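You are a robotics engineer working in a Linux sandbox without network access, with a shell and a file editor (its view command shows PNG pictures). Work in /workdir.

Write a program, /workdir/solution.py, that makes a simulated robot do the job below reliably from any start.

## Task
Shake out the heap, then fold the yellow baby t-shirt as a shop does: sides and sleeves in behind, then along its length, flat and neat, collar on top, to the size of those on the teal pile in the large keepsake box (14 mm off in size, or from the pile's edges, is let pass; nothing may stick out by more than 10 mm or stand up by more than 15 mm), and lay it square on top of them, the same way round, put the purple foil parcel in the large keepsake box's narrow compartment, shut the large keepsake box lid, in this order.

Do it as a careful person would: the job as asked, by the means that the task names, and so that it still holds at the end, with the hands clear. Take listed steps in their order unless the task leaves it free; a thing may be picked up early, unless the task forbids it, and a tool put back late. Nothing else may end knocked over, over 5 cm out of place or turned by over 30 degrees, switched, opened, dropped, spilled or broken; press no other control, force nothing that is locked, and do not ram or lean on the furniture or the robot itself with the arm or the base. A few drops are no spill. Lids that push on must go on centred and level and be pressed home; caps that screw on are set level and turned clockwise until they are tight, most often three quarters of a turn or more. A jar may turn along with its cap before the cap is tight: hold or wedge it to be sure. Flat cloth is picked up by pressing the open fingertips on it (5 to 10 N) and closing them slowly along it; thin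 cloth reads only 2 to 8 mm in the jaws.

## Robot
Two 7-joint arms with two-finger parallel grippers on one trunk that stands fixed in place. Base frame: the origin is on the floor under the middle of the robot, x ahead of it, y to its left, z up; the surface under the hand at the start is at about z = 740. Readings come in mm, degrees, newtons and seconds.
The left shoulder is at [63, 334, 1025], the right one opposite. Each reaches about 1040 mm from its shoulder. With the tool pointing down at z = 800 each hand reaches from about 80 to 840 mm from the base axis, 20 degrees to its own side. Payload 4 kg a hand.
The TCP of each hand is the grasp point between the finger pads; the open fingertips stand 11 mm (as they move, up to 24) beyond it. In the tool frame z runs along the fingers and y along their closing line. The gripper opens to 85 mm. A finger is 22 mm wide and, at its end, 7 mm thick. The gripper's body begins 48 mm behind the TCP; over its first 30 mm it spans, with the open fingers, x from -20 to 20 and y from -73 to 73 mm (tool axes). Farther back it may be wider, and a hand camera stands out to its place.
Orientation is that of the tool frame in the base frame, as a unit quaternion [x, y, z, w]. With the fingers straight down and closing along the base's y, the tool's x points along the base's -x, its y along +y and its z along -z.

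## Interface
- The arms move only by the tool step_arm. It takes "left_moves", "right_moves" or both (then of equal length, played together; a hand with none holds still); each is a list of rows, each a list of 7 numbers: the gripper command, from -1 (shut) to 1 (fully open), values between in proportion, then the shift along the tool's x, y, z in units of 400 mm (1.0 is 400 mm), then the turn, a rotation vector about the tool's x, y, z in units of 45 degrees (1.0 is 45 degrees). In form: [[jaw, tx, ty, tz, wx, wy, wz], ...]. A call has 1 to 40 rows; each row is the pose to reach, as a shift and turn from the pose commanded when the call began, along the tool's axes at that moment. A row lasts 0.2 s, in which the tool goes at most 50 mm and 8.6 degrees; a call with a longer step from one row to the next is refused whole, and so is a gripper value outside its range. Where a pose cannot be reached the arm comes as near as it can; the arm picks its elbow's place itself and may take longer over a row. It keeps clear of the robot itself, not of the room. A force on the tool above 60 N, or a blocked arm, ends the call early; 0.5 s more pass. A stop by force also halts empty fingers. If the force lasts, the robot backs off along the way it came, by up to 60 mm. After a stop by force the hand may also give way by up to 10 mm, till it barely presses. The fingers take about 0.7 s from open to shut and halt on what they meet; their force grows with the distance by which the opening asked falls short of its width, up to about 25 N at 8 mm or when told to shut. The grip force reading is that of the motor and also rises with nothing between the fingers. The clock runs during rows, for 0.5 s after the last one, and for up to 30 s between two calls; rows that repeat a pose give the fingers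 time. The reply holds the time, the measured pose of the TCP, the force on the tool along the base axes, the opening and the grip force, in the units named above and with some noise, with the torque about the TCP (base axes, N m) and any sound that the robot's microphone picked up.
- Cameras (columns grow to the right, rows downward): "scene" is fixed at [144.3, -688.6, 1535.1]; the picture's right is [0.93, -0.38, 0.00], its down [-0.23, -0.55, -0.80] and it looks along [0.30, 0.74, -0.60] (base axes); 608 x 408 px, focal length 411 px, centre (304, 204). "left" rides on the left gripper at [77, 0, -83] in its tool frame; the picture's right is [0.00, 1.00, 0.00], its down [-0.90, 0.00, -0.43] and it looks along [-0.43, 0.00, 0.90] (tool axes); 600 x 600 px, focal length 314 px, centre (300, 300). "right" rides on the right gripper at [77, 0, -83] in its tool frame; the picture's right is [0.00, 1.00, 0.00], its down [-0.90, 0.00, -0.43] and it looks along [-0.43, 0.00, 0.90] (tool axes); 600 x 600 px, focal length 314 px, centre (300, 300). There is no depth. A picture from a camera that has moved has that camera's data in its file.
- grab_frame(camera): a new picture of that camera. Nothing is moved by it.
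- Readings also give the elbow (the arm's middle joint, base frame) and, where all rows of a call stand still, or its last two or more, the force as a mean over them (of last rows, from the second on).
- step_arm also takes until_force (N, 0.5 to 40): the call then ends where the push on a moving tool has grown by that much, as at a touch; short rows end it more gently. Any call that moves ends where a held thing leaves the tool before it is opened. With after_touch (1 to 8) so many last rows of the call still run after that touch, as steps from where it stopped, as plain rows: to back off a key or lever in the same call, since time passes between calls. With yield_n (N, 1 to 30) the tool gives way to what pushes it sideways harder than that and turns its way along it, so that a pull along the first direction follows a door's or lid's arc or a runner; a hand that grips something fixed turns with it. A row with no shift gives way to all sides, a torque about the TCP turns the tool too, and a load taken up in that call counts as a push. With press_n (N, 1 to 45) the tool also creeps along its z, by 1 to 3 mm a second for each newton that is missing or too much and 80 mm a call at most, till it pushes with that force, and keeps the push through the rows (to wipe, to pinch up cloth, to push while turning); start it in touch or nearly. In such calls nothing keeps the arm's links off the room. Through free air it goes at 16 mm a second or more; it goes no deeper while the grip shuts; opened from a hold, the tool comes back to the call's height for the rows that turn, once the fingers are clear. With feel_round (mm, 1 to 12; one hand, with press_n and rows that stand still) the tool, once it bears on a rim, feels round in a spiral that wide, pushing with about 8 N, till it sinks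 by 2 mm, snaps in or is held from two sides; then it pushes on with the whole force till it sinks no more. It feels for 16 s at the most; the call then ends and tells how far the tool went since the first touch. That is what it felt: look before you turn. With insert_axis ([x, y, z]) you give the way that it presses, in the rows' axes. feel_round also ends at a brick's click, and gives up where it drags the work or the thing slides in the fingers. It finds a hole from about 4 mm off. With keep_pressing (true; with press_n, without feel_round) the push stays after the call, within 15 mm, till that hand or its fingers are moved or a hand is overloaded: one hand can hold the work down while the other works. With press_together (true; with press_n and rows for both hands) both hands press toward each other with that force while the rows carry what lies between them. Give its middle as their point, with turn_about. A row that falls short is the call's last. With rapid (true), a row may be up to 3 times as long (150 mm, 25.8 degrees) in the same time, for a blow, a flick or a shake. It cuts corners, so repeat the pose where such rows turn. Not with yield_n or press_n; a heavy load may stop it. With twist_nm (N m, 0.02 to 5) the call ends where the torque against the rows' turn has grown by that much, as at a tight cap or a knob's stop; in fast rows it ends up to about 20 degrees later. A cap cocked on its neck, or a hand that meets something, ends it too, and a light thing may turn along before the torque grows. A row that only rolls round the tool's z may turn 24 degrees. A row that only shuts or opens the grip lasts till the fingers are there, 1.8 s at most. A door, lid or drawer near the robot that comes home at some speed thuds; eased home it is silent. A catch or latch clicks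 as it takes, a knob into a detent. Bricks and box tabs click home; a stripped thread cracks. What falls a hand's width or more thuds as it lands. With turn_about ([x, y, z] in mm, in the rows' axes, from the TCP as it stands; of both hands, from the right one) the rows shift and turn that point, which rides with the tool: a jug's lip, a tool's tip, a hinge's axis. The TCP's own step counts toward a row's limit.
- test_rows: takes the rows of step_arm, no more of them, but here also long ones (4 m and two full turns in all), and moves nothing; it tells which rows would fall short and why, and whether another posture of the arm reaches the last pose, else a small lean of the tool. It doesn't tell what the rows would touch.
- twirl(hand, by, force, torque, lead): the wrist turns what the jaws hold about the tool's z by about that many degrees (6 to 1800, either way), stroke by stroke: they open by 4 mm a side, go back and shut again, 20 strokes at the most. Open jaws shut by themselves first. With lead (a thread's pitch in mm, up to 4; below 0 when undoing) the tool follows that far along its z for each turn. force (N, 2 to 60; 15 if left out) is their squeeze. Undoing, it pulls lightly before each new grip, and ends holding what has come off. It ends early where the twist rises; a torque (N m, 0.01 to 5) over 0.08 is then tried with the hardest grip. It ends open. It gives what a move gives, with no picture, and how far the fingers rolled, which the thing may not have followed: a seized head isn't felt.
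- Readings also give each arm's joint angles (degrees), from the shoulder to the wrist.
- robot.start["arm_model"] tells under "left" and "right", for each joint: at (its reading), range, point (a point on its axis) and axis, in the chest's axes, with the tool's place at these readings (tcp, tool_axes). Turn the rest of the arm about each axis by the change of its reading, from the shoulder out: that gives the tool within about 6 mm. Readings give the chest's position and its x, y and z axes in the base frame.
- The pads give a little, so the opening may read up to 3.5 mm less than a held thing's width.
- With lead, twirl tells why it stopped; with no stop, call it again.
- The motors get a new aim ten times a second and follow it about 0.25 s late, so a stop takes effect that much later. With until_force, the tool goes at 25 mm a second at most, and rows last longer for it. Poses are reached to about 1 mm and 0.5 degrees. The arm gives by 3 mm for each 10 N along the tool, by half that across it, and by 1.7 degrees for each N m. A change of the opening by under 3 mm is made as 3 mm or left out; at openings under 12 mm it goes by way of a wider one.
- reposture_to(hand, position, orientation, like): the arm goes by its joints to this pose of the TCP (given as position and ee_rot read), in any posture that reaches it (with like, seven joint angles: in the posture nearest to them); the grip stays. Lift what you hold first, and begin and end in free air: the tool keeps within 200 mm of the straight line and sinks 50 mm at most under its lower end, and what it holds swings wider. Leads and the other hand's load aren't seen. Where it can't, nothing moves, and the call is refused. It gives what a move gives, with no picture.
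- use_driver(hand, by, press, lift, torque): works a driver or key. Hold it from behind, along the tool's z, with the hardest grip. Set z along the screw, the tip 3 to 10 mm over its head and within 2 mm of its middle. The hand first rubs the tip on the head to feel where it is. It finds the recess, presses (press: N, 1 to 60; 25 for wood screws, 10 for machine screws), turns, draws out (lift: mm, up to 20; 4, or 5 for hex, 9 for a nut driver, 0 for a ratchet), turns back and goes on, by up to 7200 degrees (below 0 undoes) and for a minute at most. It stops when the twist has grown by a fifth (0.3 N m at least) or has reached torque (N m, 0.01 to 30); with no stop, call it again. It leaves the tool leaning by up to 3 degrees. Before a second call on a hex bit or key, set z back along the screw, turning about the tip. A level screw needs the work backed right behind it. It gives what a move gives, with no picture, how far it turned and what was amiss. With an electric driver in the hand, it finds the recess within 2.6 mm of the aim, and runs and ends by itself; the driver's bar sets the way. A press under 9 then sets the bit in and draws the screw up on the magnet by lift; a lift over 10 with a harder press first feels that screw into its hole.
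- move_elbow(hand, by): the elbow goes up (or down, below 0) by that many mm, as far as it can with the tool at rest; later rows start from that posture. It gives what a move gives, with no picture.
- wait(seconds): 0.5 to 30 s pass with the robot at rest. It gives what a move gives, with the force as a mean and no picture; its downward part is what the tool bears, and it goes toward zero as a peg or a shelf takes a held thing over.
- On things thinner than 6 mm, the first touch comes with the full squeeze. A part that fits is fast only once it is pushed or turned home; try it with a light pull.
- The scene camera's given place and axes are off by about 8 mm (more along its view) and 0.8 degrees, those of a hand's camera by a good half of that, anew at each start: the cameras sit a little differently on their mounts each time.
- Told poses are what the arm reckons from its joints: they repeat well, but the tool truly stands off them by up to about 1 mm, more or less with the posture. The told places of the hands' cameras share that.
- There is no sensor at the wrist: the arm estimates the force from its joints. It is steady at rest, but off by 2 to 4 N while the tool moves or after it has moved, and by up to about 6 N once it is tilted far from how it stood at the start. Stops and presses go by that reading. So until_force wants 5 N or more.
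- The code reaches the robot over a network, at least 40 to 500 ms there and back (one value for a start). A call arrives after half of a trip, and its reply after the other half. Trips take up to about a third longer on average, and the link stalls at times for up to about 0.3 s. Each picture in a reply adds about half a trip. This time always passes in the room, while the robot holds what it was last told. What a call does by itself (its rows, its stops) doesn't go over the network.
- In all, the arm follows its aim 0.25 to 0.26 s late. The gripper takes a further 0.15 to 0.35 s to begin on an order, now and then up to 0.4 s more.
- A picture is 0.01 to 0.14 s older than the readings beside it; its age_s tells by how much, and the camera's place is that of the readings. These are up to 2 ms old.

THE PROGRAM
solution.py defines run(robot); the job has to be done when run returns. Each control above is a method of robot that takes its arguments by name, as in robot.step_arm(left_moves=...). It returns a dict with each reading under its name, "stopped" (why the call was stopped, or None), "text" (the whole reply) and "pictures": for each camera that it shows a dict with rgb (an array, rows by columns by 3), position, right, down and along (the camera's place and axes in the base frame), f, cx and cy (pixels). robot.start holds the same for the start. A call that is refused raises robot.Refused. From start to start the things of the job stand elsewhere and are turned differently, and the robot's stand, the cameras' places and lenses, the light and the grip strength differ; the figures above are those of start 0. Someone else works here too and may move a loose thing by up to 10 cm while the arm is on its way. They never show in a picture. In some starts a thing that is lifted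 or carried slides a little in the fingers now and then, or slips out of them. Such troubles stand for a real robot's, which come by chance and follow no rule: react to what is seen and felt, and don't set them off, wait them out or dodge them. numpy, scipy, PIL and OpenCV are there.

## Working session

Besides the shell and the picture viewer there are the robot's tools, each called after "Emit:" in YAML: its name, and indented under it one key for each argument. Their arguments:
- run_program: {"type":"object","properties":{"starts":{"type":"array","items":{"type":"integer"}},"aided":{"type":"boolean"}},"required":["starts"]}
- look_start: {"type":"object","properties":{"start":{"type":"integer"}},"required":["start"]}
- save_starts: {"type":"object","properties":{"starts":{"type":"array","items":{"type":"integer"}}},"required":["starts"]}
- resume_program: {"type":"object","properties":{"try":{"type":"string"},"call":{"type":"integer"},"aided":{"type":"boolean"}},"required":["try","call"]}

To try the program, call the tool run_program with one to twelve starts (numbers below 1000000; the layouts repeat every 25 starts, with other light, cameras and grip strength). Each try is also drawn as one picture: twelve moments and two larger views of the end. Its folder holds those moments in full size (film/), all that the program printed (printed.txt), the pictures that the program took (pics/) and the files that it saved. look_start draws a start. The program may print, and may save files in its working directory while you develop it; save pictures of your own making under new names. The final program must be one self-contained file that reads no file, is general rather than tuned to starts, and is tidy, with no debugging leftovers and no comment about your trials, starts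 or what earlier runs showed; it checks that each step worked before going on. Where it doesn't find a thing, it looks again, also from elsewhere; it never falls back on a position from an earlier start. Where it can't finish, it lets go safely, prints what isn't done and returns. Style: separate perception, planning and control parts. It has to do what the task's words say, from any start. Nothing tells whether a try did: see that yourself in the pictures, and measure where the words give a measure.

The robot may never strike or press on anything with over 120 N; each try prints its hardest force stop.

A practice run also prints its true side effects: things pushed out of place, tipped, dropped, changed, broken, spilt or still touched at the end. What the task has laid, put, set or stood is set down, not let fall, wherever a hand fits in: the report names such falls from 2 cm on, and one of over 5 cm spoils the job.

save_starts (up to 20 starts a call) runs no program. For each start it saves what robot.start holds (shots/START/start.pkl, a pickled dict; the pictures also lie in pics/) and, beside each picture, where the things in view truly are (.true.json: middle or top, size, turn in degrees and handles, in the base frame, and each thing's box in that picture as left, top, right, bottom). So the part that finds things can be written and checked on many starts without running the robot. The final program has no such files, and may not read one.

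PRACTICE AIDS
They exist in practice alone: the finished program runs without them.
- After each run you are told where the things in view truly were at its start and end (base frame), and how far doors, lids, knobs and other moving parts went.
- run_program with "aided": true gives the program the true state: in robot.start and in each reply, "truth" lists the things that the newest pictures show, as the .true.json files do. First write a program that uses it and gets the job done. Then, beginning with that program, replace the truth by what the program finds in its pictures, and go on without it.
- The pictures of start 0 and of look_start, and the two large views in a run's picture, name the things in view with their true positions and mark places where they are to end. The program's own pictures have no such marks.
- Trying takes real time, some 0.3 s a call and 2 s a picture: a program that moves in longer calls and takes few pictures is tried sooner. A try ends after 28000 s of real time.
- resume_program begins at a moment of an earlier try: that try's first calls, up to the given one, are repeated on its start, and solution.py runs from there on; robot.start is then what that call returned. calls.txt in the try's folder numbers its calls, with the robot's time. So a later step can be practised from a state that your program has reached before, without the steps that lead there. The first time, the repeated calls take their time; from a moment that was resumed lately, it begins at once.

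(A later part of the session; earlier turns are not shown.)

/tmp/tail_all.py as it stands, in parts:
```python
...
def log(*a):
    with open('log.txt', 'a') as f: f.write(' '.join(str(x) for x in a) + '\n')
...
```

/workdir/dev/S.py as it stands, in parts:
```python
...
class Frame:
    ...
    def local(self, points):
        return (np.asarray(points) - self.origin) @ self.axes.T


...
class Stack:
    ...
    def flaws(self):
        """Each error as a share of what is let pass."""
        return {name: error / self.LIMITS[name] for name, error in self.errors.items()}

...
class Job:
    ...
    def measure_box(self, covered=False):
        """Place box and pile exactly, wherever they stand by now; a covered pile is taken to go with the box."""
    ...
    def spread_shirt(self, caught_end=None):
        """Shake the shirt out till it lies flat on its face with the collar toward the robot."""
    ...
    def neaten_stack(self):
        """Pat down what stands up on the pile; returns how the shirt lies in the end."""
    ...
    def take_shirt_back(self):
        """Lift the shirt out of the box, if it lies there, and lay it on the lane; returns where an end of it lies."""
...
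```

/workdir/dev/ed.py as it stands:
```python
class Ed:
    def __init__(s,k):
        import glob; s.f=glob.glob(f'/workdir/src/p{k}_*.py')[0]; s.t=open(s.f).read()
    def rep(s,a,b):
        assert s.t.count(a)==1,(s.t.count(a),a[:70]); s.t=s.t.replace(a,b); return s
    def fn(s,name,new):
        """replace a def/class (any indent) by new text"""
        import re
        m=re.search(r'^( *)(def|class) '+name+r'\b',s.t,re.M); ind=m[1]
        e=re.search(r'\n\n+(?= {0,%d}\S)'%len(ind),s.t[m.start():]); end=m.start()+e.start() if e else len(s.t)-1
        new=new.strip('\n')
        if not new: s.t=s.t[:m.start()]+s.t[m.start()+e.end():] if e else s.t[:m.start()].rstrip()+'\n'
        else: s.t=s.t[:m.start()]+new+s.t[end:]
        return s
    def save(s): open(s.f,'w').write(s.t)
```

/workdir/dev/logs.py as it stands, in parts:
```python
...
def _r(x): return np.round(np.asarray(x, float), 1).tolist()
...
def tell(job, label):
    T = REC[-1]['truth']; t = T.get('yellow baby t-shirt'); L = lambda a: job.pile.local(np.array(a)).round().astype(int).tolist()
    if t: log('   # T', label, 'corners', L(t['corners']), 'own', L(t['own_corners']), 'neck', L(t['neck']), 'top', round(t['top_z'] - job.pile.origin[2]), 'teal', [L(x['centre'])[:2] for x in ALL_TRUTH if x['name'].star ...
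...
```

```bash
cd /workdir; sed -n 330,600p src/p4_job*; echo ------; grep -n "def pile_moved" src/p1_see.py
```

```text
    def stroke_in(self, strip, side, u, edge):
        """Rake a bulging edge inward with the open fingertips."""
        drag = np.clip(12. + 2. * (edge - STRIP_HALF), 20., 50.)
        points = strip.at(u, side * (edge + np.array([4., -12., -12. - drag])), [36., 8., 6.])
        hand, run = self.planner.either_hand(points, [strip.yaw + 90., strip.yaw - 90.], 36., play=20., lean_most=30.)
        self.send(hand, shifted(run[0], 25. * UP), 36., later=run)
        self.hands.follow({hand: [*run, shifted(run[-1], 50. * UP)]}, 12.)

    def pat(self, frame, spots, depth, opening, favourite):
        """Press the cloth down with the open fingertips, to that height over the frame."""
        hand, run = self.planner.either_hand([frame.at(*spot, depth) for spot in spots], [frame.yaw], opening,
                                             favourite, lean_most=30., stiffness=60.)
        self.send(hand, shifted(run[0], 60. * UP), opening, later=run)
        self.hands.follow({hand: [shifted(at, above * UP) for at in run for above in (45., 11., 0., 0., 45.)]}, 25.)

    def neaten_strip(self, frame, footprint):
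        """Bring the folded sides to an even width and pat them flat; returns the strip's frame and outline."""
        stations = np.arange(70., 311., 10.)
        for _ in range(3):
            frame = strip_frame(footprint, frame)
            edges = {side: reach_across(footprint, frame, side, stations) for side in (1, -1)}
            bulging = [side for side, edge in edges.items() if edge.max() > STRIP_HALF + 4.]
            if not bulging:
                break
            for side in bulging:
                widest = edges[side].max()
                self.stroke_in(frame, side, np.median(stations[edges[side] > widest - 2.]), widest)
            footprint = self.shirt_outline()
        self.pat(frame, [(70., 30.), (70., -30.), (105., 0.), (135., 25.), (135., -25.), (235., -35.), (235., 35.)], 3., 44., 'left')
        footprint = self.shirt_outline()
        return strip_frame(footprint, frame), footprint

    def gather_shoulders(self, strip, runs):
        """With the hem in the hands, take up the shoulders from under it, and lift a little.

        A hand has missed its shoulder if it holds no more than before and cloth still lies under it.
        """
        hem_only = {hand: self.hands.width(hand) for hand in HANDS}
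        self.hands.scoop({hand: run[2] for hand, run in runs.items()}, {hand: run[3] for hand, run in runs.items()}, SHOULDER_BITE + 6.)
        self.carry_cloth({hand: [shifted((2 * run[2] + run[3]) / 3, by @ strip.axes) for by in ((15., 0., 45.), (62., 0., 95.))]
                          for hand, run in runs.items()}, GENTLE_SLACK, 32.)
        pictures = [self.hands.look(hand) for hand in HANDS]
        for hand, run in runs.items():
            if nearest_cloth(pictures, strip, strip.local(run[2, :3])[1]) < 30. and self.hands.width(hand) < hem_only[hand] + 1.8:
                raise Setback('the shoulders were not caught')

    def fold_onto_pile(self, strip, footprint):
        """Bring the hem to the shoulders, lift both and draw the shirt onto the pile, so that its front comes up."""
        end = reach_along(footprint, strip, 0.)
        half = np.clip(min(reach_across(footprint, strip, side, end - 20.) for side in (1, -1)) - 12., 46., GRIP_HALF)
        hem_u = {hand: reach_along(footprint, strip, side * half) - 12. for hand, side in SIDE.items()}
        self.furnish(hollow=True)
        runs = plan_last_fold(self.planner, strip, self.pile, hem_u, half)
        self.take_cloth(runs, 39.)
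        self.carry_cloth({hand: flip_arc(run[0], shifted(run[2], 2. * strip.axes[0]), 12., 0.) for hand, run in runs.items()},
                         GENTLE_SLACK, 32.)
        self.gather_shoulders(strip, runs)
        self.carry_cloth({hand: run[4:9] for hand, run in runs.items()}, GENTLE_SLACK, 32.)
        if any(pile_moved(self.hands.look(hand), self.pile) for hand in HANDS):
            raise Setback('the box has been moved')
        self.carry_cloth({hand: run[9:] for hand, run in runs.items()}, GENTLE_SLACK, 32.)
        self.hands.unpinch(heading(self.pile.yaw))
        self.furnish()

    def neaten_stack(self):
        """Pat down what stands up on the pile; returns how the shirt lies in the end."""
        stack = self.measure_stack()
        for _ in range(2):
            spots = stack.bumps(SHIRT_THICKNESS + 10., ((-56., -48.), (66., 48.)))
            if stack.flaws()['standing up'] < .85 or not spots or stack.flaws()['shape'] > 2.:
                break
            self.furnish(hollow=True)
            self.pat(self.pile, spots, 6., 36., 'right')
            self.furnish()
            stack = self.measure_stack()
        return stack

    def stack_shirt(self):
        """Fold the shirt onto the pile, anew if need be; returns what is still amiss."""
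        caught_end = None
        for rounds_left in reversed(range(FOLDING_ROUNDS)):
            try:
                flat = self.spread_shirt(caught_end)
                footprint = flat.footprint
                for side in (-1, 1):
                    footprint = self.fold_side(flat.frame, side, footprint)
                strip, footprint = self.neaten_strip(flat.frame, footprint)
                self.measure_box()
                self.fold_onto_pile(strip, footprint)
                flaws = [name for name, share in self.neaten_stack().flaws().items() if share > 1.]
                if not flaws or not rounds_left:
                    return flaws
            except Setback:
                self.put_down_cloth()
            caught_end = self.take_shirt_back()
        raise Setback('the shirt could not be folded')

    # ---- parcel and lid ----------------------------------------------------------------

    def slot(self):
        return Frame(self.box.at(0., SLOT_OFFSET + 1.5, SLOT_FLOOR), self.box.yaw)

    def measure_parcel(self):
        """Look at the parcel closely, wherever it lies by now."""
        self.furnish(parcel=False)
        for distance in (300., 480., 300.):
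            hand = self.nearer_hand(self.parcel.origin + (0., 100., 0.))
            seen = self.parcel_in([self.inspect(hand, self.parcel.origin, distance)])
            if seen:
                return seen
            if distance > 400.:
                self.parcel = self.search(self.parcel_in, 'parcel')
        raise Setback('the parcel was not found')

    def take_parcel(self, hand, pick):
        self.send(hand, shifted(pick, HOVER * UP), 70.)
        seen = self.parcel_in([self.hands.look(hand)])
        if not seen or length(seen.origin - self.parcel.origin) > 6. or abs(wrap(seen.yaw - self.parcel.yaw, 180.)) > 6.:
            self.parcel = seen or self.parcel
            raise Setback('the parcel has been moved')
        if self.hands.follow({hand: [pick]}, 5., until_force=8.):
            raise Setback('a finger came down on something')
        for opening in PARCEL_JAWS:
            self.hands.set_jaws([hand], opening)
            if self.hands.holds_parcel(hand):
                break
        self.hands.follow({hand: [shifted(pick, 70. * UP)]}, 20.)
        if not self.hands.holds_parcel(hand):
            raise Setback('the parcel was missed')

    def set_down_parcel(self, hand, place, in_box):
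        """Lower the held parcel till it stands, and let go; not where something is in the way."""
        over = self.table + BOX_HEIGHT + 60. - self.hands.pose[hand][2]
        if in_box and over > 0:
            self.hands.follow({hand: [shifted(self.hands.pose[hand], over * UP)]}, 30.)
        self.send(hand, shifted(place, 80. * UP))
        if not self.hands.holds_parcel(hand):
            raise Setback('the parcel slipped from the hand')
        if in_box and pile_moved(self.hands.look(hand), self.pile, covered=True):
            return False
        self.hands.follow({hand: [shifted(place, 62. * UP)]}, 20.)
        height = self.hands.touch_down(hand, 72.)
        if height is not None and height > place[2] + 6.:
            height = self.hands.touch_down(hand, height - place[2] + 10.)
        landed = not in_box or height is not None and height - place[2] < 16.
        if landed:
            self.hands.set_jaws([hand], PARCEL_SIZE[1] + 6.)
        self.hands.follow({hand: [shifted(place, 80. * UP)]}, 15.)
        return landed

    def move_parcel(self):
        """Bring the parcel to its compartment, or to a place from which that is easier; returns whether it is in."""
        self.parcel = self.measure_parcel()
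        self.furnish(parcel=False, hollow=inside_box(self.box, self.parcel.origin))
        relay = Frame(self.lane.at(190., -60.), self.lane.yaw)
        plans = [(*plan_transfer(self.planner, hand, self.parcel, target), hand, target is not relay)
                 for hand in HANDS for target in (self.slot(), relay)]
        (pick, place), _, hand, direct = min(plans, key=lambda plan: plan[1] + 5. * (not plan[3]))
        self.take_parcel(hand, pick)
        if direct and self.set_down_parcel(hand, place, True):
            self.parcel = self.slot()
            return parcel_in_slot(self.inspect('right', self.parcel.at(0., 0., PARCEL_SIZE[2]), 300., roll=self.box.yaw), self.parcel)
        self.set_down_parcel(hand, np.r_[relay.at(0., 0., PARCEL_SIZE[2] - PARCEL_BITE), place[3:]] if direct else place, False)
        self.parcel = relay
        if direct:
            self.measure_box(covered=True)
        return False

    def stow_parcel(self):
        for _ in range(8):
            try:
                if self.move_parcel():
                    return
            except Setback:
                self.let_go(70.)
        raise Setback('the parcel could not be put in')

    def shut_lid(self):
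        for _ in range(3):
            with suppress(Setback):
                self.measure_box(covered=True)
            try:
                self.planner.room = Room(self.table)
                hand, way = plan_lid(self.planner, self.box)
                self.furnish()
                self.send(hand, way[0], 60., self.box.origin, way[1:])
                self.hands.follow({hand: way[1:2]}, 20.)
                self.hands.set_jaws([hand], LID_JAWS)
                self.hands.follow({hand: way[2:-2]}, 22.)
                self.hands.follow({hand: way[-2:]}, 10.)
            except Setback:
                self.let_go(60.)
            if lid_is_shut(self.box_view(self.box), self.box):
                return
        raise Setback('the lid could not be shut')

    # ---- setbacks ----------------------------------------------------------------------

    def let_go(self, opening):
        """Open the jaws, and draw back the hands that are low."""
        self.hands.wait(.5)
        with suppress(Setback):
            self.hands.follow({hand: [here, here, withdrawn(here, 60. * (here[2] < self.table + 160.))]
                               for hand, here in self.hands.pose.items()}, 30., opening)

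    def put_down_cloth(self):
        """Lay what the hands still hold on the lane, and let go."""
        self.hands.wait(.5)
        aloft = [hand for hand in HANDS if self.hands.opening[hand] == 0 and self.hands.holds_cloth(hand)
                 and self.hands.pose[hand][2] > self.table + 45.]
        with suppress(Setback):
            if aloft:
                hand, other, here = aloft[0], OTHER[aloft[0]], self.hands.pose[aloft[0]]
                way = [self.planner.arms[hand].unwound(pose(self.lane.at(u, 0., height), self.lane.yaw - SIDE[hand] * 45., 20., 0.))
                       for u, height in ((140., 440.), (60., 310.), (290., 60.), (360., 15.))]
                lifted = np.r_[here[:2], max(here[2], way[0][2]), (here[3:] + way[0][3:]) / 2]
                self.hands.set_jaws([other], 40.)
                self.hands.travel({other: self.planner.parking(other, self.lane.origin, [here, lifted, *way])})
                self.hands.carry({hand: [lifted, way[0]]}, (20., 20., 10., 20., 20., 20.))
                self.hands.shake([hand], heading(self.lane.yaw))
                self.hands.carry({hand: way[1:]}, (10., 10., 0., 20., 14., 14.))
                self.shirt = self.lane.at(230., 0.)
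        self.let_go(40.)
        self.furnish()

    def pinch_in_box(self):
        """With the right hand, pinch the shirt where it lies in the box, near its collar if that can be reached."""
        points = self.pile.at(*self.measure_stack().surface.T)
        self.furnish(hollow=True)
        points = points[inside_box(self.box, points, -30.) & (self.planner.room.distance(points * [1, 1, 0] + self.pile.origin * UP) > 36.)]
        if not len(points):
            raise Setback('the shirt cannot be reached in the box')
        spot = points[length((points - self.pile.at(50., 45.))[:, :2]).argmin()]
        options = self.planner.grip_options('right', [spot + 20. * UP], [self.pile.yaw], lean_most=30., stiffness=60.)
        above, = self.planner.decide([{'right': options}], 40.)['right']
        self.send('right', shifted(above, HOVER * UP), 40.)
        self.hands.follow({'right': [above]})
        height = self.hands.touch_down('right', above[2] - self.pile.origin[2] + 2., 7.)
        if not self.hands.pinch({'right': np.r_[above[:2], (height or self.pile.origin[2]) + 2., above[3:]]}, 40., 2.):
            raise Setback('the cloth slipped from the pinch')
        self.carry_cloth({'right': [shifted(above, self.pile.axes.T @ (-40., 0., 90.))]})
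        self.furnish()

    def take_shirt_back(self):
        """Lift the shirt out of the box, if it lies there, and lay it on the lane; returns where an end of it lies."""
        try:
            self.pinch_in_box()
            return self.lay_by_ends(max)[0]
        except Setback:
            self.put_down_cloth()


def run(robot):
    job = Job(robot)
    steps = [('looking over the table', job.survey), ('folding the shirt onto the pile', job.stack_shirt),
             ('putting the parcel in', job.stow_parcel), ('shutting the lid', job.shut_lid)]
    for done, (name, step) in enumerate(steps):
        try:
            flaws = step()
        except Setback as setback:
            job.let_go(60.)
            print(f"Stopped, as {setback}. Not done: {'; '.join(name for name, _ in steps[done:])}.")
            return
        if flaws:
            print(f"Not done well enough: {name} ({', '.join(flaws)}).")
------
246:def pile_moved(picture, pile, covered=False):
```

```bash
cd /workdir; sed -n 250,312p src/p1_see.py; echo -----; cat dev/v.py; cat dev/mk.sh; cat dev/logs.py; cat dev/build.py
```

```text
    beyond = (abs(chart.u) > PILE_SIZE[0] / 2 + 18.) | (abs(chart.v) > PILE_SIZE[1] / 2 + 18.)
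    return (patch & beyond).sum() * chart.step ** 2 > 1200.


def find_parcel(picture, floor, allowed):
    """The parcel's foot (u along its length), by fitting its silhouette; `allowed` tests places."""
    count, labels, stats, middles = cv2.connectedComponentsWithStats(
        morph(picture.colour('purple'), cv2.MORPH_CLOSE, 2).astype(np.uint8))
    corners = np.array(list(product((-.5, .5), (-.5, .5), (0., 1.)))) * PARCEL_SIZE
    directions = heading(np.arange(0., 360., 10.))[:, :2].T
    fits = []
    for i in range(1, count):
        middle = picture.on_plane(middles[i], floor + PARCEL_SIZE[2] / 2)
        scale = ((middle - picture.place) @ picture.axes[:, 2]) / picture.focal
        if scale < 0 or not allowed(middle) or not 1500 < stats[i, cv2.CC_STAT_AREA] * scale ** 2 < 9000:
            continue
        seen = (outline(labels == i) @ directions).max(0)

        def gap(p):
            model = picture.project(Frame(np.r_[p[:2], floor], p[2]).at(*corners.T))
            return ((model @ directions).max(0) - seen) * scale + p[3]

        fit = min((least_squares(gap, [*middle[:2], yaw, 0.], loss='soft_l1') for yaw in (0., 60., 120.)),
                  key=lambda f: f.cost)
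        fits.append((np.sqrt(np.mean(fit.fun ** 2)) + abs(fit.x[3]) / 3., Frame(np.r_[fit.x[:2], floor], fit.x[2])))
    error, parcel = min(fits, key=lambda f: f[0], default=(np.inf, None))
    return parcel if error < 5. else None


def parcel_in_slot(picture, slot):
    """Whether the parcel lies flat within the narrow compartment."""
    chart = Chart(Frame(slot.at(0., 0., PARCEL_SIZE[2] - 4.), slot.yaw), 160, 80, 1.)
    patch = largest_patch(morph(chart.mask(picture, picture.colour('purple')), cv2.MORPH_CLOSE, 3))
    return (patch.sum() > .7 * PARCEL_SIZE[:2].prod()
            and np.all(abs(extent(slot.local(chart.points[patch]))) < (BOX_HALF[0] - BOX_WALL, SLOT_WIDTH / 2 + 4.)))


def lid_is_shut(picture, box):
    chart = Chart(Frame(box.at(0., 0., BOX_HEIGHT + LID_THICKNESS), box.yaw), *(BOX_HALF - 12.), 3.)
    return chart.mask(picture, pile_mask(picture, True) | picture.colour('purple')).mean() < .02


def shirt_mask(picture):
    """The yellow shirt, with the print and the washed-out patches that adjoin it."""
    yellow = morph(picture.colour('yellow'), cv2.MORPH_OPEN, 1)
    either = yellow | picture.colour('print') | picture.colour('glare')
    either |= picture.colour('wood') & morph(picture.colour('print'), cv2.MORPH_DILATE, 4)
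    _, labels = cv2.connectedComponents(either.astype(np.uint8))
    return np.isin(labels, np.unique(labels[yellow])) & either


def shirt_against_wood(picture):
    """The shirt in or on the box, whose wood is of a weaker or darker yellow."""
    r, g, b = picture.log_channels()
    strength = 2 * g - r - b
    core = largest_patch(morph(picture.colour('yellow') & (strength > .38) & picture.unobstructed(), cv2.MORPH_OPEN, 5))
    if not core.any():
        return core
    cloth = (strength > .62 * np.median(strength[core])) & (g > np.median(g[core]) - 1.) & picture.colour('yellow')
    cloth = morph(cloth | picture.colour('glare'), cv2.MORPH_OPEN, 2)
    return largest_patch(cloth | picture.colour('print') & morph(cloth, cv2.MORPH_CLOSE, 18))


-----
FOLDING_ROUNDS = 1
SPREADING_MOVES = 7
_set = {4100:0,4101:1,4102:2,4103:0,4105:1,4106:2,4107:0,4108:1,4109:2,4110:0,4113:1,4114:2}.get(START, 0)
HEM_CREASE, SLEEVE_CREASE, GRIP_HALF, STRIP_HALF = [(71., 75., 52., 76.), (66., 70., 47., 74.), (71., 75., 46., 76.)][_set]
def variant(job): return ['survey', 'stack_shirt', 'stow_parcel', 'shut_lid']
#!/bin/bash
cd /workdir/dev && cat tail.py logs.py $1 > /tmp/tail_all.py && python3 build.py /tmp/tail_all.py && python3 -m py_compile /workdir/solution.py && echo built

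def _wrap(owner, name, after):
    old = getattr(owner, name) if isinstance(owner, type) else globals()[name]
    def new(*a, **k):
        try: r = old(*a, **k)
        except Setback as e:
            log('   #', name, 'raised', e); raise
        try: log('   #', name, after(r, *a, **k))
        except Exception as e: log('   # logfail', name, repr(e))
        return r
    if isinstance(owner, type): setattr(owner, name, new)
    else: globals()[name] = new
def _r(x): return np.round(np.asarray(x, float), 1).tolist()
_wrap(Stack, '__init__', lambda r, s, *a: ('bounds', _r(s.bounds), 'top', _r(s.top), 'level', _r(s.level), {k: _r(v) for k, v in s.errors.items()}))
def _flat(r, s, fp, hem, width):
    return 'flaw %.2f width %.0f depth %.0f sleeves' % (s.flaw, width, hem.local(fp.rim)[:, 0].max()), [_r(extreme(fp, s.frame, 0., side, (30., 200.))) for side in (1, -1)], 'area', fp.area
_wrap(FlatShirt, '__init__', _flat)
_wrap(None, 'find_hem', lambda r, fp: (r and (_r(r[0].origin), _r(r[0].yaw), _r(r[1])), 'area', fp.area, 'print', fp.print_area))
_wrap(None, 'nearest_cloth', lambda r, p, strip, v: (_r(r), _r(v)))
_wrap(None, 'hanging_tips', lambda r, p, grip: [_r(t - grip) for t in r])
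_wrap(None, 'plan_last_fold', lambda r, p, strip, pile, hem_u, half: ({h: _r(hem_u[h]) for h in HANDS}, 'half', _r(half), 'strip', _r(strip.origin), _r(strip.yaw), {h: _r(r[h][[0, 2, 3, -1], 3:]) for h in HANDS}))
_wrap(None, 'pile_moved', lambda r, *a, **k: r)
_wrap(None, 'parcel_in_slot', lambda r, *a: r)
_wrap(None, 'lid_is_shut', lambda r, *a: r)
_wrap(Job, 'turn_over', lambda r, s, frame, *a: _r(a))
_wrap(Job, 'stroke_in', lambda r, s, frame, *a: _r(a))
_wrap(Job, 'neaten_strip', lambda r, s, *a: ([_r(reach_across(r[1], r[0], side, np.arange(30., 341., 30.))) for side in (1, -1)]))
for _n in ('lay_by_ends', 'lay_by_hem', 'lay_by_shoulders', 'fold_onto_pile', 'take_shirt_back', 'move_parcel', 'fold_side', 'measure_box'):
    _wrap(Job, _n, lambda r, *a, **k: 'done')
_wrap(Job, 'stack_shirt', lambda r, *a: (print('stack', r), r)[1])
def tell(job, label):
    T = REC[-1]['truth']; t = T.get('yellow baby t-shirt'); L = lambda a: job.pile.local(np.array(a)).round().astype(int).tolist()
    if t: log('   # T', label, 'corners', L(t['corners']), 'own', L(t['own_corners']), 'neck', L(t['neck']), 'top', round(t['top_z'] - job.pile.origin[2]), 'teal', [L(x['centre'])[:2] for x in ALL_TRUTH if x['name'].startswith('folded teal')])
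def snap(job, label, cams=('right',)):
    for c in cams: job.hands.look(c)
    tell(job, label)
_old_unpinch = Hands.unpinch
def _unpinch(self, onward):
    job = self.robot.job; snap(job, 'laid', HANDS); _old_unpinch(self, onward); snap(job, 'released')
Hands.unpinch = _unpinch
_old_ms = Job.measure_stack
def _ms(self):
    try: return _old_ms(self)
    finally: tell(self, 'stack')
Job.measure_stack = _ms

_old_gs = Job.gather_shoulders
def _gs(self, strip, runs):
    try: return _old_gs(self, strip, runs)
    finally: tell(self, 'lift')
Job.gather_shoulders = _gs
import glob,sys
parts=sorted(glob.glob('/workdir/src/p[0-9]*.py'))
src=''.join(open(p).read() for p in parts)
open('/workdir/dev/S.py','w').write(src)
if __name__=='__main__' and len(sys.argv)>1:
    extra=open(sys.argv[1]).read() if sys.argv[1]!='final' else ''
    open('/workdir/solution.py','w').write(src+extra)
```

```bash
cd /workdir/dev; cat tail.py; python3 build.py; (time python3 dry.py stack_shirt,take_shirt_back,stow_parcel,shut_lid 0 1 2 3 4 5 6 7 8 9 10 11 12 > /tmp/dryA.txt 2>&1 &) ; cat dry.py | head -120
```

```text
# ---------------------------------------------------------------- dev only
import os, re, sys, time, pickle, traceback
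np.set_printoptions(precision=1, suppress=True, linewidth=250)
START = int(re.search(r'start(\d+)', os.getcwd()).group(1))
REC = []; ALL_TRUTH = []
def log(*a):
    with open('log.txt', 'a') as f: f.write(' '.join(str(x) for x in a) + '\n')
def where():
    f = sys._getframe(); names = []
    while f:
        if isinstance(f.f_locals.get('self'), Job) and f.f_code.co_name[0] != '<': names.append(f.f_code.co_name)
        f = f.f_back
    return names
class Proxy:
    def __init__(s, r): s.r = r; s.start = r.start; s.Refused = r.Refused; s.n = 0; s.t0 = time.time(); s.job = None; s.t = 0
    def __getattr__(s, name):
        def call(**k):
            s.n += 1; w = where()
            try: r = getattr(s.r, name)(**k)
            except s.Refused as e:
                log(s.n, 'REFUSED', name, w, e); s.n -= 1; raise
            head = '%d [%.0f|%.0f] %s' % (s.n, r.get('t', s.t), time.time() - s.t0, '<'.join(w[:3])); J = s.job
            if name == 'grab_frame':
                T = {t['name']: t for t in r.get('truth', [])}; c = k['camera']; ALL_TRUTH[:] = r.get('truth', [])
                import copy
                REC.append(dict(n=s.n, cam=c, where=w, truth=T, mount=J.hands.mount[c].copy(),
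                                state={a: (lambda v: (v.origin, v.yaw) if isinstance(v, Frame) else v)(getattr(J, a)) for a in ('table', 'bounds', 'box', 'pile', 'parcel', 'shirt', 'lane')},
                                pose=dict(J.hands.pose)))
                pickle.dump(REC, open('rec.pkl', 'wb')); log(head, 'PIC', c)
            else:
                s.t = r['t']; out = []
                for h in HANDS:
                    if h + '_moves' in k or k.get('hand') == h or name == 'wait':
                        R = Rotation.from_quat(r[h + '_ee_rot']).as_matrix(); x = pose_of(np.array(r[h + '_position']) + TIP * R[:, 2], R)
                        e = np.array(r[h + '_elbow']) - J.planner.arms[h].links(x, R)[0]
                        out.append('%s%s F%s w%.1f el%.0f q%s g%.1f' % (h[0], x, np.array(r[h + '_ft_force']), r[h + '_gripper_width'], length(e), np.array(r[h + '_joint angles']).round().astype(int), r[h + '_grip_force']))
                notes = [l for l in r['text'].split('\n') if re.search('reach|sound|short|left the|heard|clear of', l)]
                log(head, name[:4], len(k.get('left_moves', k.get('right_moves', []))), *out, 'STOP ' + str(r['stopped']) if r['stopped'] else '', *['!! ' + l for l in notes])
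            return r
        return call
def run(robot):
    P = Proxy(robot); job = P.job = Job(P)
    for step in variant(job):
        try: getattr(job, step)()
        except Exception as e:
            log('FAILED', step, traceback.format_exc()); print('FAILED', step, repr(e)[:100])
            if step == 'survey': return
            try:
                job.hands.set_jaws(HANDS, 60.); job.hands.follow({h: [shifted(job.hands.pose[h], 60 * UP)] for h in HANDS}); job.furnish()
            except Exception: pass

_old_put = Job.put_down_cloth
def _put(self):
    log('SETBACK', repr(sys.exc_info()[1])[:160], [x.name for x in traceback.extract_tb(sys.exc_info()[2])] if sys.exc_info()[2] else ''); return _old_put(self)
Job.put_down_cloth = _put
"""kinematic dry run of the whole job with scripted perception"""
import build,sys,time,pickle,numpy as np,cv2,json
import S
from S import *
from kin import Kin
from geo import load
from scipy.spatial.transform import Rotation as Rot
np.set_printoptions(precision=0,suppress=True,linewidth=200)
EDGE=json.load(open('/workdir/dev/edges.json'))
class Fake:
    class Refused(Exception): pass
    def __init__(s,n):
        s.start,s.T=load(n); s.K={h:Kin(s.start,h) for h in HANDS}
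        s.q={h:np.array(s.start[h+'_joint angles']) for h in HANDS}; s.w={h:85 for h in HANDS}; s.t=0; s.n=0
        s.p={h:np.array(s.start[h+'_position']) for h in HANDS}; s.R={h:Rot.from_quat(s.start[h+'_ee_rot']) for h in HANDS}
        s.issues=[]; s.job=None; s.held=3.; s.drift=0
    def reply(s,stopped=None):
        r=dict(t=s.t,stopped=stopped,text='')
        for h in HANDS:
            r.update({h+'_position':s.p[h].tolist(),h+'_ee_rot':s.R[h].as_quat().tolist(),h+'_gripper_width':max(s.w[h],s.held),h+'_joint angles':s.q[h].tolist(),h+'_elbow':s.K[h].fk(s.q[h])[2][3].tolist(),h+'_grip_force':10.})
        return r
    def where(s):
        f=sys._getframe(); names=[]
        while f:
            if f.f_code.co_filename.endswith('S.py') and isinstance(f.f_locals.get('self'),Job): names.append(f.f_code.co_name)
            f=f.f_back
        return '<'.join(names[:3])
    def step_arm(s,left_moves=None,right_moves=None,rapid=False,until_force=None):
        M={h:m for h,m in(('left',left_moves),('right',right_moves)) if m}; p0=dict(s.p); R0=dict(s.R); bad={}; worst=[99,99]
        n=len(next(iter(M.values()))); stopped=None
        if until_force and 'take_parcel' not in s.where(): n=max(1,n-(7 if n<17 else 3)); stopped='touch'
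        for i in range(n):
            B=[]
            for h,m in M.items():
                r=np.array(m[i]); p=p0[h]+R0[h].apply(r[1:4]*400); R=R0[h]*Rot.from_rotvec(r[4:]*45,degrees=True); f=3 if rapid else 1
                if np.linalg.norm(p-s.p[h])>50*f or np.degrees((s.R[h].inv()*R).magnitude())>8.6*f: bad['long']=(h,i,np.linalg.norm(p-s.p[h]).round(),np.degrees((s.R[h].inv()*R).magnitude()).round(1))
                q,ok=s.K[h].ik(p,R.as_matrix(),s.q[h],iters=12,margin=.5); s.p[h]=p; s.R[h]=R; s.w[h]=(r[0]+1)*42.5
                # pull the elbow back up, as the planner assumes
                x=pose_of(p+TIP*R.apply([0,0,1]),R.as_matrix(),0.); arm=s.job.planner.arms[h]; e=arm.links(x,tool_axes(x))[0]
                _,_,P,A=s.K[h].fk(q); s.drift=max(s.drift,length(P[3]-e))
                if ELBOW:
                    Jm=np.vstack([np.cross(A,p-P).T/300,A.T]); null=np.linalg.svd(Jm)[2][-1]; de=np.cross(A[:3],P[3]-P[:3]).T@null[:3]
                    q=np.clip(q+np.degrees(np.clip(de@(e-P[3])/(de@de+300),-.08,.08))*null,s.K[h].lo+1,s.K[h].hi-1); q,ok=s.K[h].ik(p,R.as_matrix(),q,iters=8,margin=.5)
                s.q[h]=q
                if not ok: bad.setdefault('reach',(h,i,p.round(),q.round()))
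            for h in HANDS:
                R=s.R[h].as_matrix(); x=pose_of(s.p[h]+TIP*R[:,2],R,0.); P=s.K[h].fk(s.q[h])[2]
                B.append(s.job.planner.arms[h].spheres(x,R,P[3],P[5],s.w[h]))
                if 'shut_lid'!=s.where()[:8]: worst[0]=min(worst[0],s.job.planner.room.clearance(*B[-1]))
                trunk=(length(B[-1][0][:-2,:2])-B[-1][1][:-2]-110)[B[-1][0][:-2,2]<1150]
                if len(trunk) and trunk.min()<0: bad['trunk']=(h,trunk.min().round())
            worst[1]=min(worst[1],Planner.gap(*B)); s.t+=.2
        s.t+=1; s.n+=1
        if worst[0]<6 and not(until_force or '_parcel' in s.where()): bad['room']=round(worst[0])
        if worst[1]<5: bad['gap']=round(worst[1])
        if bad: s.issues.append((s.n,s.where(),bad))
        return s.reply(stopped)
    def reposture_to(s,hand,position,orientation,like):
        s.p[hand]=np.array(position); s.R[hand]=Rot.from_quat(orientation); s.q[hand],ok=s.K[hand].ik(s.p[hand],s.R[hand].as_matrix(),like); return s.reply()
    def move_elbow(s,hand,by): return s.reply()
    def wait(s,seconds): return s.reply()
    def grab_frame(s,camera):
        R=s.R[camera]; return dict(pictures={camera:dict(position=s.p[camera]+R.apply([77,0,-83]),right=R.apply([0,1,0]),down=R.apply([-.9,0,-.43]),along=R.apply([-.43,0,.9]),f=314,cx=300,cy=300)})
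def poly_fp(pts,printed=0):
    F=Footprint.__new__(Footprint); pts=np.array(pts); F.chart=c=Chart(Frame(pts.mean(0),0.),360,360,1.)
    m=np.zeros(c.u.shape,np.uint8); cv2.fillPoly(m,[((pts-c.frame.origin)[:,:2]+360).astype(np.int32)],1); F.mask=m>0
    F.area=F.mask.sum(); F.cut_off=False; F.print_area=printed; F.middle=c.points[F.mask].mean(0); F.rim=resample(c.place(outline(F.mask)))
    F.depths=distance_transform_edt(F.mask)-distance_transform_edt(~F.mask); return F
FULL=[(12,0),(1,45),(31,98),(85,200),(135,170),(145,128),(355,128),(355,0)]; FOLDED=[(12,0),(1,45),(20,80),(355,80),(355,0)]; HALF=[(12,0),(1,45),(20,80),(180,80),(180,0)]
CORNER=[(12,0),(1,45),(31,98),(85,200),(135,170),(145,120),(355,72),(355,0)]; FOLDED=[(12,0),(1,45),(20,76),(160,84),(355,72),(355,0)]; NEAT=[(12,0),(1,45),(20,75),(355,72),(355,0)]
def sym(l,r): return np.array(l+[(u,-v) for u,v in r[::-1]],float)
def dry(n):
    R=Fake(n); T=R.T; nar=T["large keepsake box's narrow compartment"]; a=nar['yaw']+90; box=Frame(np.array(nar['top'])+101*heading(a+90),a); box.origin[2]=740
    pc=T['purple foil parcel']; heap=np.r_[T['yellow baby t-shirt']['centre'][:2],740.]; J=R.job=Job(R); st=dict(k=0)
    S.find_table=lambda *a:(EDGE[n],1100,-1000,1100); S.locate_box=lambda *a:box; S.refine_box=lambda *a:box; S.find_pile=lambda *a:Frame(box.at(-3,32,44),box.yaw)
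    S.find_parcel=lambda *a:J.parcel or Frame(np.r_[pc['centre'][:2],740.],pc['yaw']); S.locate_shirt=lambda *a:heap if J.shirt is None else J.shirt; S.calibrate_mount=lambda *a:np.zeros(6)
    S.pile_moved=lambda *a,**k:False; S.nearest_cloth=lambda *a:130.; S.parcel_in_slot=S.lid_is_shut=lambda *a:True
    class K(Stack):
        def __init__(s,*a): s.errors=dict(shape=.5,size=5.); s.errors['standing up']=[19,14,10][min(st.setdefault('s',0),2)]; st['s']+=1; s.surface=np.array([[-55.,0,25],[0,0,25],[50,45,25]])
        def bumps(s,*a): return [(-40,40),(60,-40),(-56,-48),(66,48)]
    S.Stack=K
    S.hanging_tips=lambda p,g:[g+[45,50,-DROP]]
    def fp(*a):
        k=st['k']; st['k']+=1; L=J.lane; O=Frame(L.at(55,0),L.yaw)
        if SHOULDER and k==2: return poly_fp(O.at(*sym(*[[(a,b) if a<355 else (310,b) for a,b in FULL]]*2).T))
        if SHOULDER and k==3: return poly_fp(Frame(L.at(400,0),L.yaw+180).at(*sym(FULL,FULL).T),300)
        if SHOULDER and k>3: k-=2
        if k==0: return poly_fp([heap+d for d in ([-35,-95,0],[25,-105,0],[90,-50,0],[95,70,0],[0,85,0],[-70,80,0],[-60,-20,0])])
        if k==1: return poly_fp(L.at(*sym(*[[(70,0),(70,128),(290,128),(300,180),(350,175),(300,0)]]*2).T),300)
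        return poly_fp(O.at(*[sym(FULL,FULL),sym(FULL,CORNER),sym(FULL,FOLDED),sym(CORNER,FOLDED),sym(FOLDED,FOLDED),sym(NEAT,NEAT),sym(NEAT,NEAT)][k-2].T))
    S.Footprint=fp
    op=J.put_down_cloth
    def put():
        if sys.exc_info()[1]: import traceback; print('   SETBACK',sys.exc_info()[1],[x.name for x in traceback.extract_tb(sys.exc_info()[2])]); raise Setback('x') if 0 else KeyError
        op()
    J.put_down_cloth=put
    t=time.time(); err=''
    try:
        for f in STEPS:
            R.held=38.8 if f=='stow_parcel' else 3.
            getattr(J,f)()
    except (Setback,KeyError) as e:
        import traceback; err='FAIL %s @ %s'%(e,'>'.join(x.name for x in traceback.extract_tb(sys.exc_info()[2])[1:]))
    print(n,'lane',J.lane.origin,J.lane.yaw,'boxleft %.0f'%box.at(0,138)[1],'yaw %.0f'%wrap(box.yaw),'parcel',J.lane.local(np.array(pc['centre']))[:2],'calls',R.n,'t %.0f cpu %.0f drift %.0f'%(R.t,time.time()-t,R.drift),err,flush=True)
    for i in R.issues[:5]: print('    ',*i)
    return J,R
import os; DROP=float(os.environ.get('DROP',345)); SHOULDER=True; ELBOW=True; STEPS=['survey','stack_shirt','stow_parcel','shut_lid']
if __name__=='__main__':
    if sys.argv[1]!='all': STEPS=['survey']+sys.argv[1].split(',')
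    for n in map(int,sys.argv[2:]): dry(n)
```

```bash
cd /workdir/dev; python3 dry.py stack_shirt,take_shirt_back,stow_parcel,shut_lid 13 14 15 16 17 18 19 20 21 22 23 24 > /tmp/dryB.txt 2>&1; cat /tmp/dryA.txt /tmp/dryB.txt | cut -c1-260
```

```text
0 lane [352. 412. 740.] -8.0 boxleft 121 yaw -4 parcel [153. 321.] calls 148 t 446 cpu 15 drift 72 
1 lane [346. 183. 740.] 0.0 boxleft -87 yaw -17 parcel [168. 279.] calls 148 t 446 cpu 14 drift 87 
2 lane [349. 207. 740.] 0.0 boxleft -43 yaw 5 parcel [211. 283.] calls 158 t 466 cpu 14 drift 159 
3 lane [298. 235. 740.] 8.0 boxleft 5 yaw -27 parcel [222. 255.] calls 148 t 446 cpu 14 drift 223 
4 lane [349. 106. 740.] 0.0 boxleft -124 yaw 8 parcel [206. 269.] calls 158 t 465 cpu 14 drift 107 
5 lane [295. 157. 740.] 16.0 boxleft -53 yaw 27 parcel [253. 269.] calls 158 t 472 cpu 17 drift 108 
6 lane [343. 127. 740.] 0.0 boxleft -143 yaw 1 parcel [198. 331.] calls 158 t 463 cpu 12 drift 57 
7 lane [397. 206. 740.] 0.0 boxleft -44 yaw 12 parcel [182. 267.] calls 158 t 469 cpu 13 drift 108 
8 lane [256. -83. 740.] 8.0 boxleft -293 yaw 14 parcel [247. 275.] calls 148 t 450 cpu 14 drift 83 
     74 turn_over<fold_side<stack_shirt {'gap': -1}
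9 lane [391. 238. 740.] -8.0 boxleft -33 yaw -7 parcel [159. 303.] calls 148 t 445 cpu 15 drift 178 
10 lane [298. 313. 740.] 0.0 boxleft 63 yaw -9 parcel [185. 266.] calls 148 t 443 cpu 14 drift 173 
11 lane [340. -42. 740.] 0.0 boxleft -272 yaw 1 parcel [183. 283.] calls 148 t 443 cpu 14 drift 75 
12 lane [403. 287. 740.] -8.0 boxleft -23 yaw 9 parcel [190. 278.] calls 158 t 466 cpu 14 drift 46 
13 lane [352. 183. 740.] 0.0 boxleft -87 yaw -2 parcel [203. 316.] calls 158 t 462 cpu 15 drift 67 
14 lane [205.  -4. 740.] 8.0 boxleft -214 yaw 16 parcel [255. 249.] calls 148 t 459 cpu 17 drift 546 
     60 take_cloth<turn_over<fold_side {'room': 6}
     101 pat<neaten_stack<stack_shirt {'reach': ('right', 11, array([ 425., -333.,  859.]), array([ -41.,   94., -123.,  119., -103., -116.,  174.]))}
     107 pat<neaten_stack<stack_shirt {'reach': ('right', 11, array([ 425., -333.,  859.]), array([ -41.,   94., -123.,  119., -103., -116.,  174.]))}
     126 carry_cloth<shake_and_lay<lay_by_ends {'reach': ('right', 6, array([ 392., -116., 1216.]), array([ 163.,  -66.,   24.,   88., -116., -116.,  174.]))}
     127 shake_and_lay<lay_by_ends<take_shirt_back {'reach': ('right', 1, array([ 372., -151., 1173.]), array([ 159.,  -62.,   35.,   90., -129., -116.,  174.]))}
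15 lane [394. 227. 740.] -8.0 boxleft -43 yaw -2 parcel [195. 275.] calls 158 t 461 cpu 13 drift 175 
16 lane [199. 533. 740.] 0.0 boxleft 283 yaw 2 parcel [176. 281.] calls 148 t 453 cpu 17 drift 89 
17 lane [286. 152. 740.] 0.0 boxleft -118 yaw -21 parcel [198. 284.] calls 148 t 444 cpu 14 drift 203 
18 lane [247. 269. 740.] 0.0 boxleft -21 yaw -12 parcel [183. 291.] calls 148 t 441 cpu 12 drift 62 
     92 gather_shoulders<fold_onto_pile<stack_shirt {'reach': ('left', 9, array([326., 317., 760.]), array([  15.,   32.,    9.,  144.,   30.,   -1., -128.]))}
19 lane [295. 325. 740.] 0.0 boxleft 55 yaw 16 parcel [198. 271.] calls 148 t 448 cpu 16 drift 68 
20 lane [304. 246. 740.] 0.0 boxleft -44 yaw 11 parcel [156. 298.] calls 148 t 455 cpu 17 drift 39 
21 lane [349. 194. 740.] 0.0 boxleft -57 yaw -4 parcel [173. 301.] calls 148 t 446 cpu 14 drift 98 
22 lane [346.  80. 740.] 0.0 boxleft -191 yaw 10 parcel [180. 313.] calls 148 t 446 cpu 14 drift 98 
23 lane [352. 102. 740.] 16.0 boxleft -68 yaw 21 parcel [312. 240.] calls 158 t 469 cpu 19 drift 134 
24 lane [247. 263. 740.] 0.0 boxleft 33 yaw 5 parcel [198. 257.] calls 148 t 445 cpu 12 drift 60 
     92 gather_shoulders<fold_onto_pile<stack_shirt {'reach': ('left', 8, array([326., 310., 764.]), array([  16.,   31.,    9.,  144.,   33.,    0., -133.]))}
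```

```bash
cd /workdir/dev; python3 - <<'E'
from ed import Ed
e=Ed(4)
e.rep("""                flaws = [name for name, share in self.neaten_stack().flaws().items() if share > 1.]
                if not flaws or not rounds_left:
                    return flaws
""","""                shares = self.neaten_stack().flaws()
                if max(shares.values()) < (SAFE_SHARE if rounds_left > 2 else 1.) or not rounds_left:
                    return [name for name, share in shares.items() if share > 1.]
""")
e.rep("""SPREADING_MOVES = 12
""","""SAFE_SHARE = .88            # of each limit, as long as there are many rounds left
SPREADING_MOVES = 12
""")
e.save()
E
cat > v.py <<'E'
FOLDING_ROUNDS = 1
SPREADING_MOVES = 7
def _again(self):
    t = self.take_shirt_back()
    self.spread_shirt(t)
Job.again = _again
_old_tsb = Job.take_shirt_back
def _tsb(self):
    r = _old_tsb(self)
    self.measure_box(); tell(self, 'back')
    log('   # teal', [(x['name'], _r(self.pile.local(np.array(x['centre']))), x.get('yaw')) for x in ALL_TRUTH if x['name'].startswith('folded teal')])
    return r
Job.take_shirt_back = _tsb
def variant(job): return ['survey', 'stack_shirt', 'again']
E
./mk.sh v.py
```

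```text
built
```

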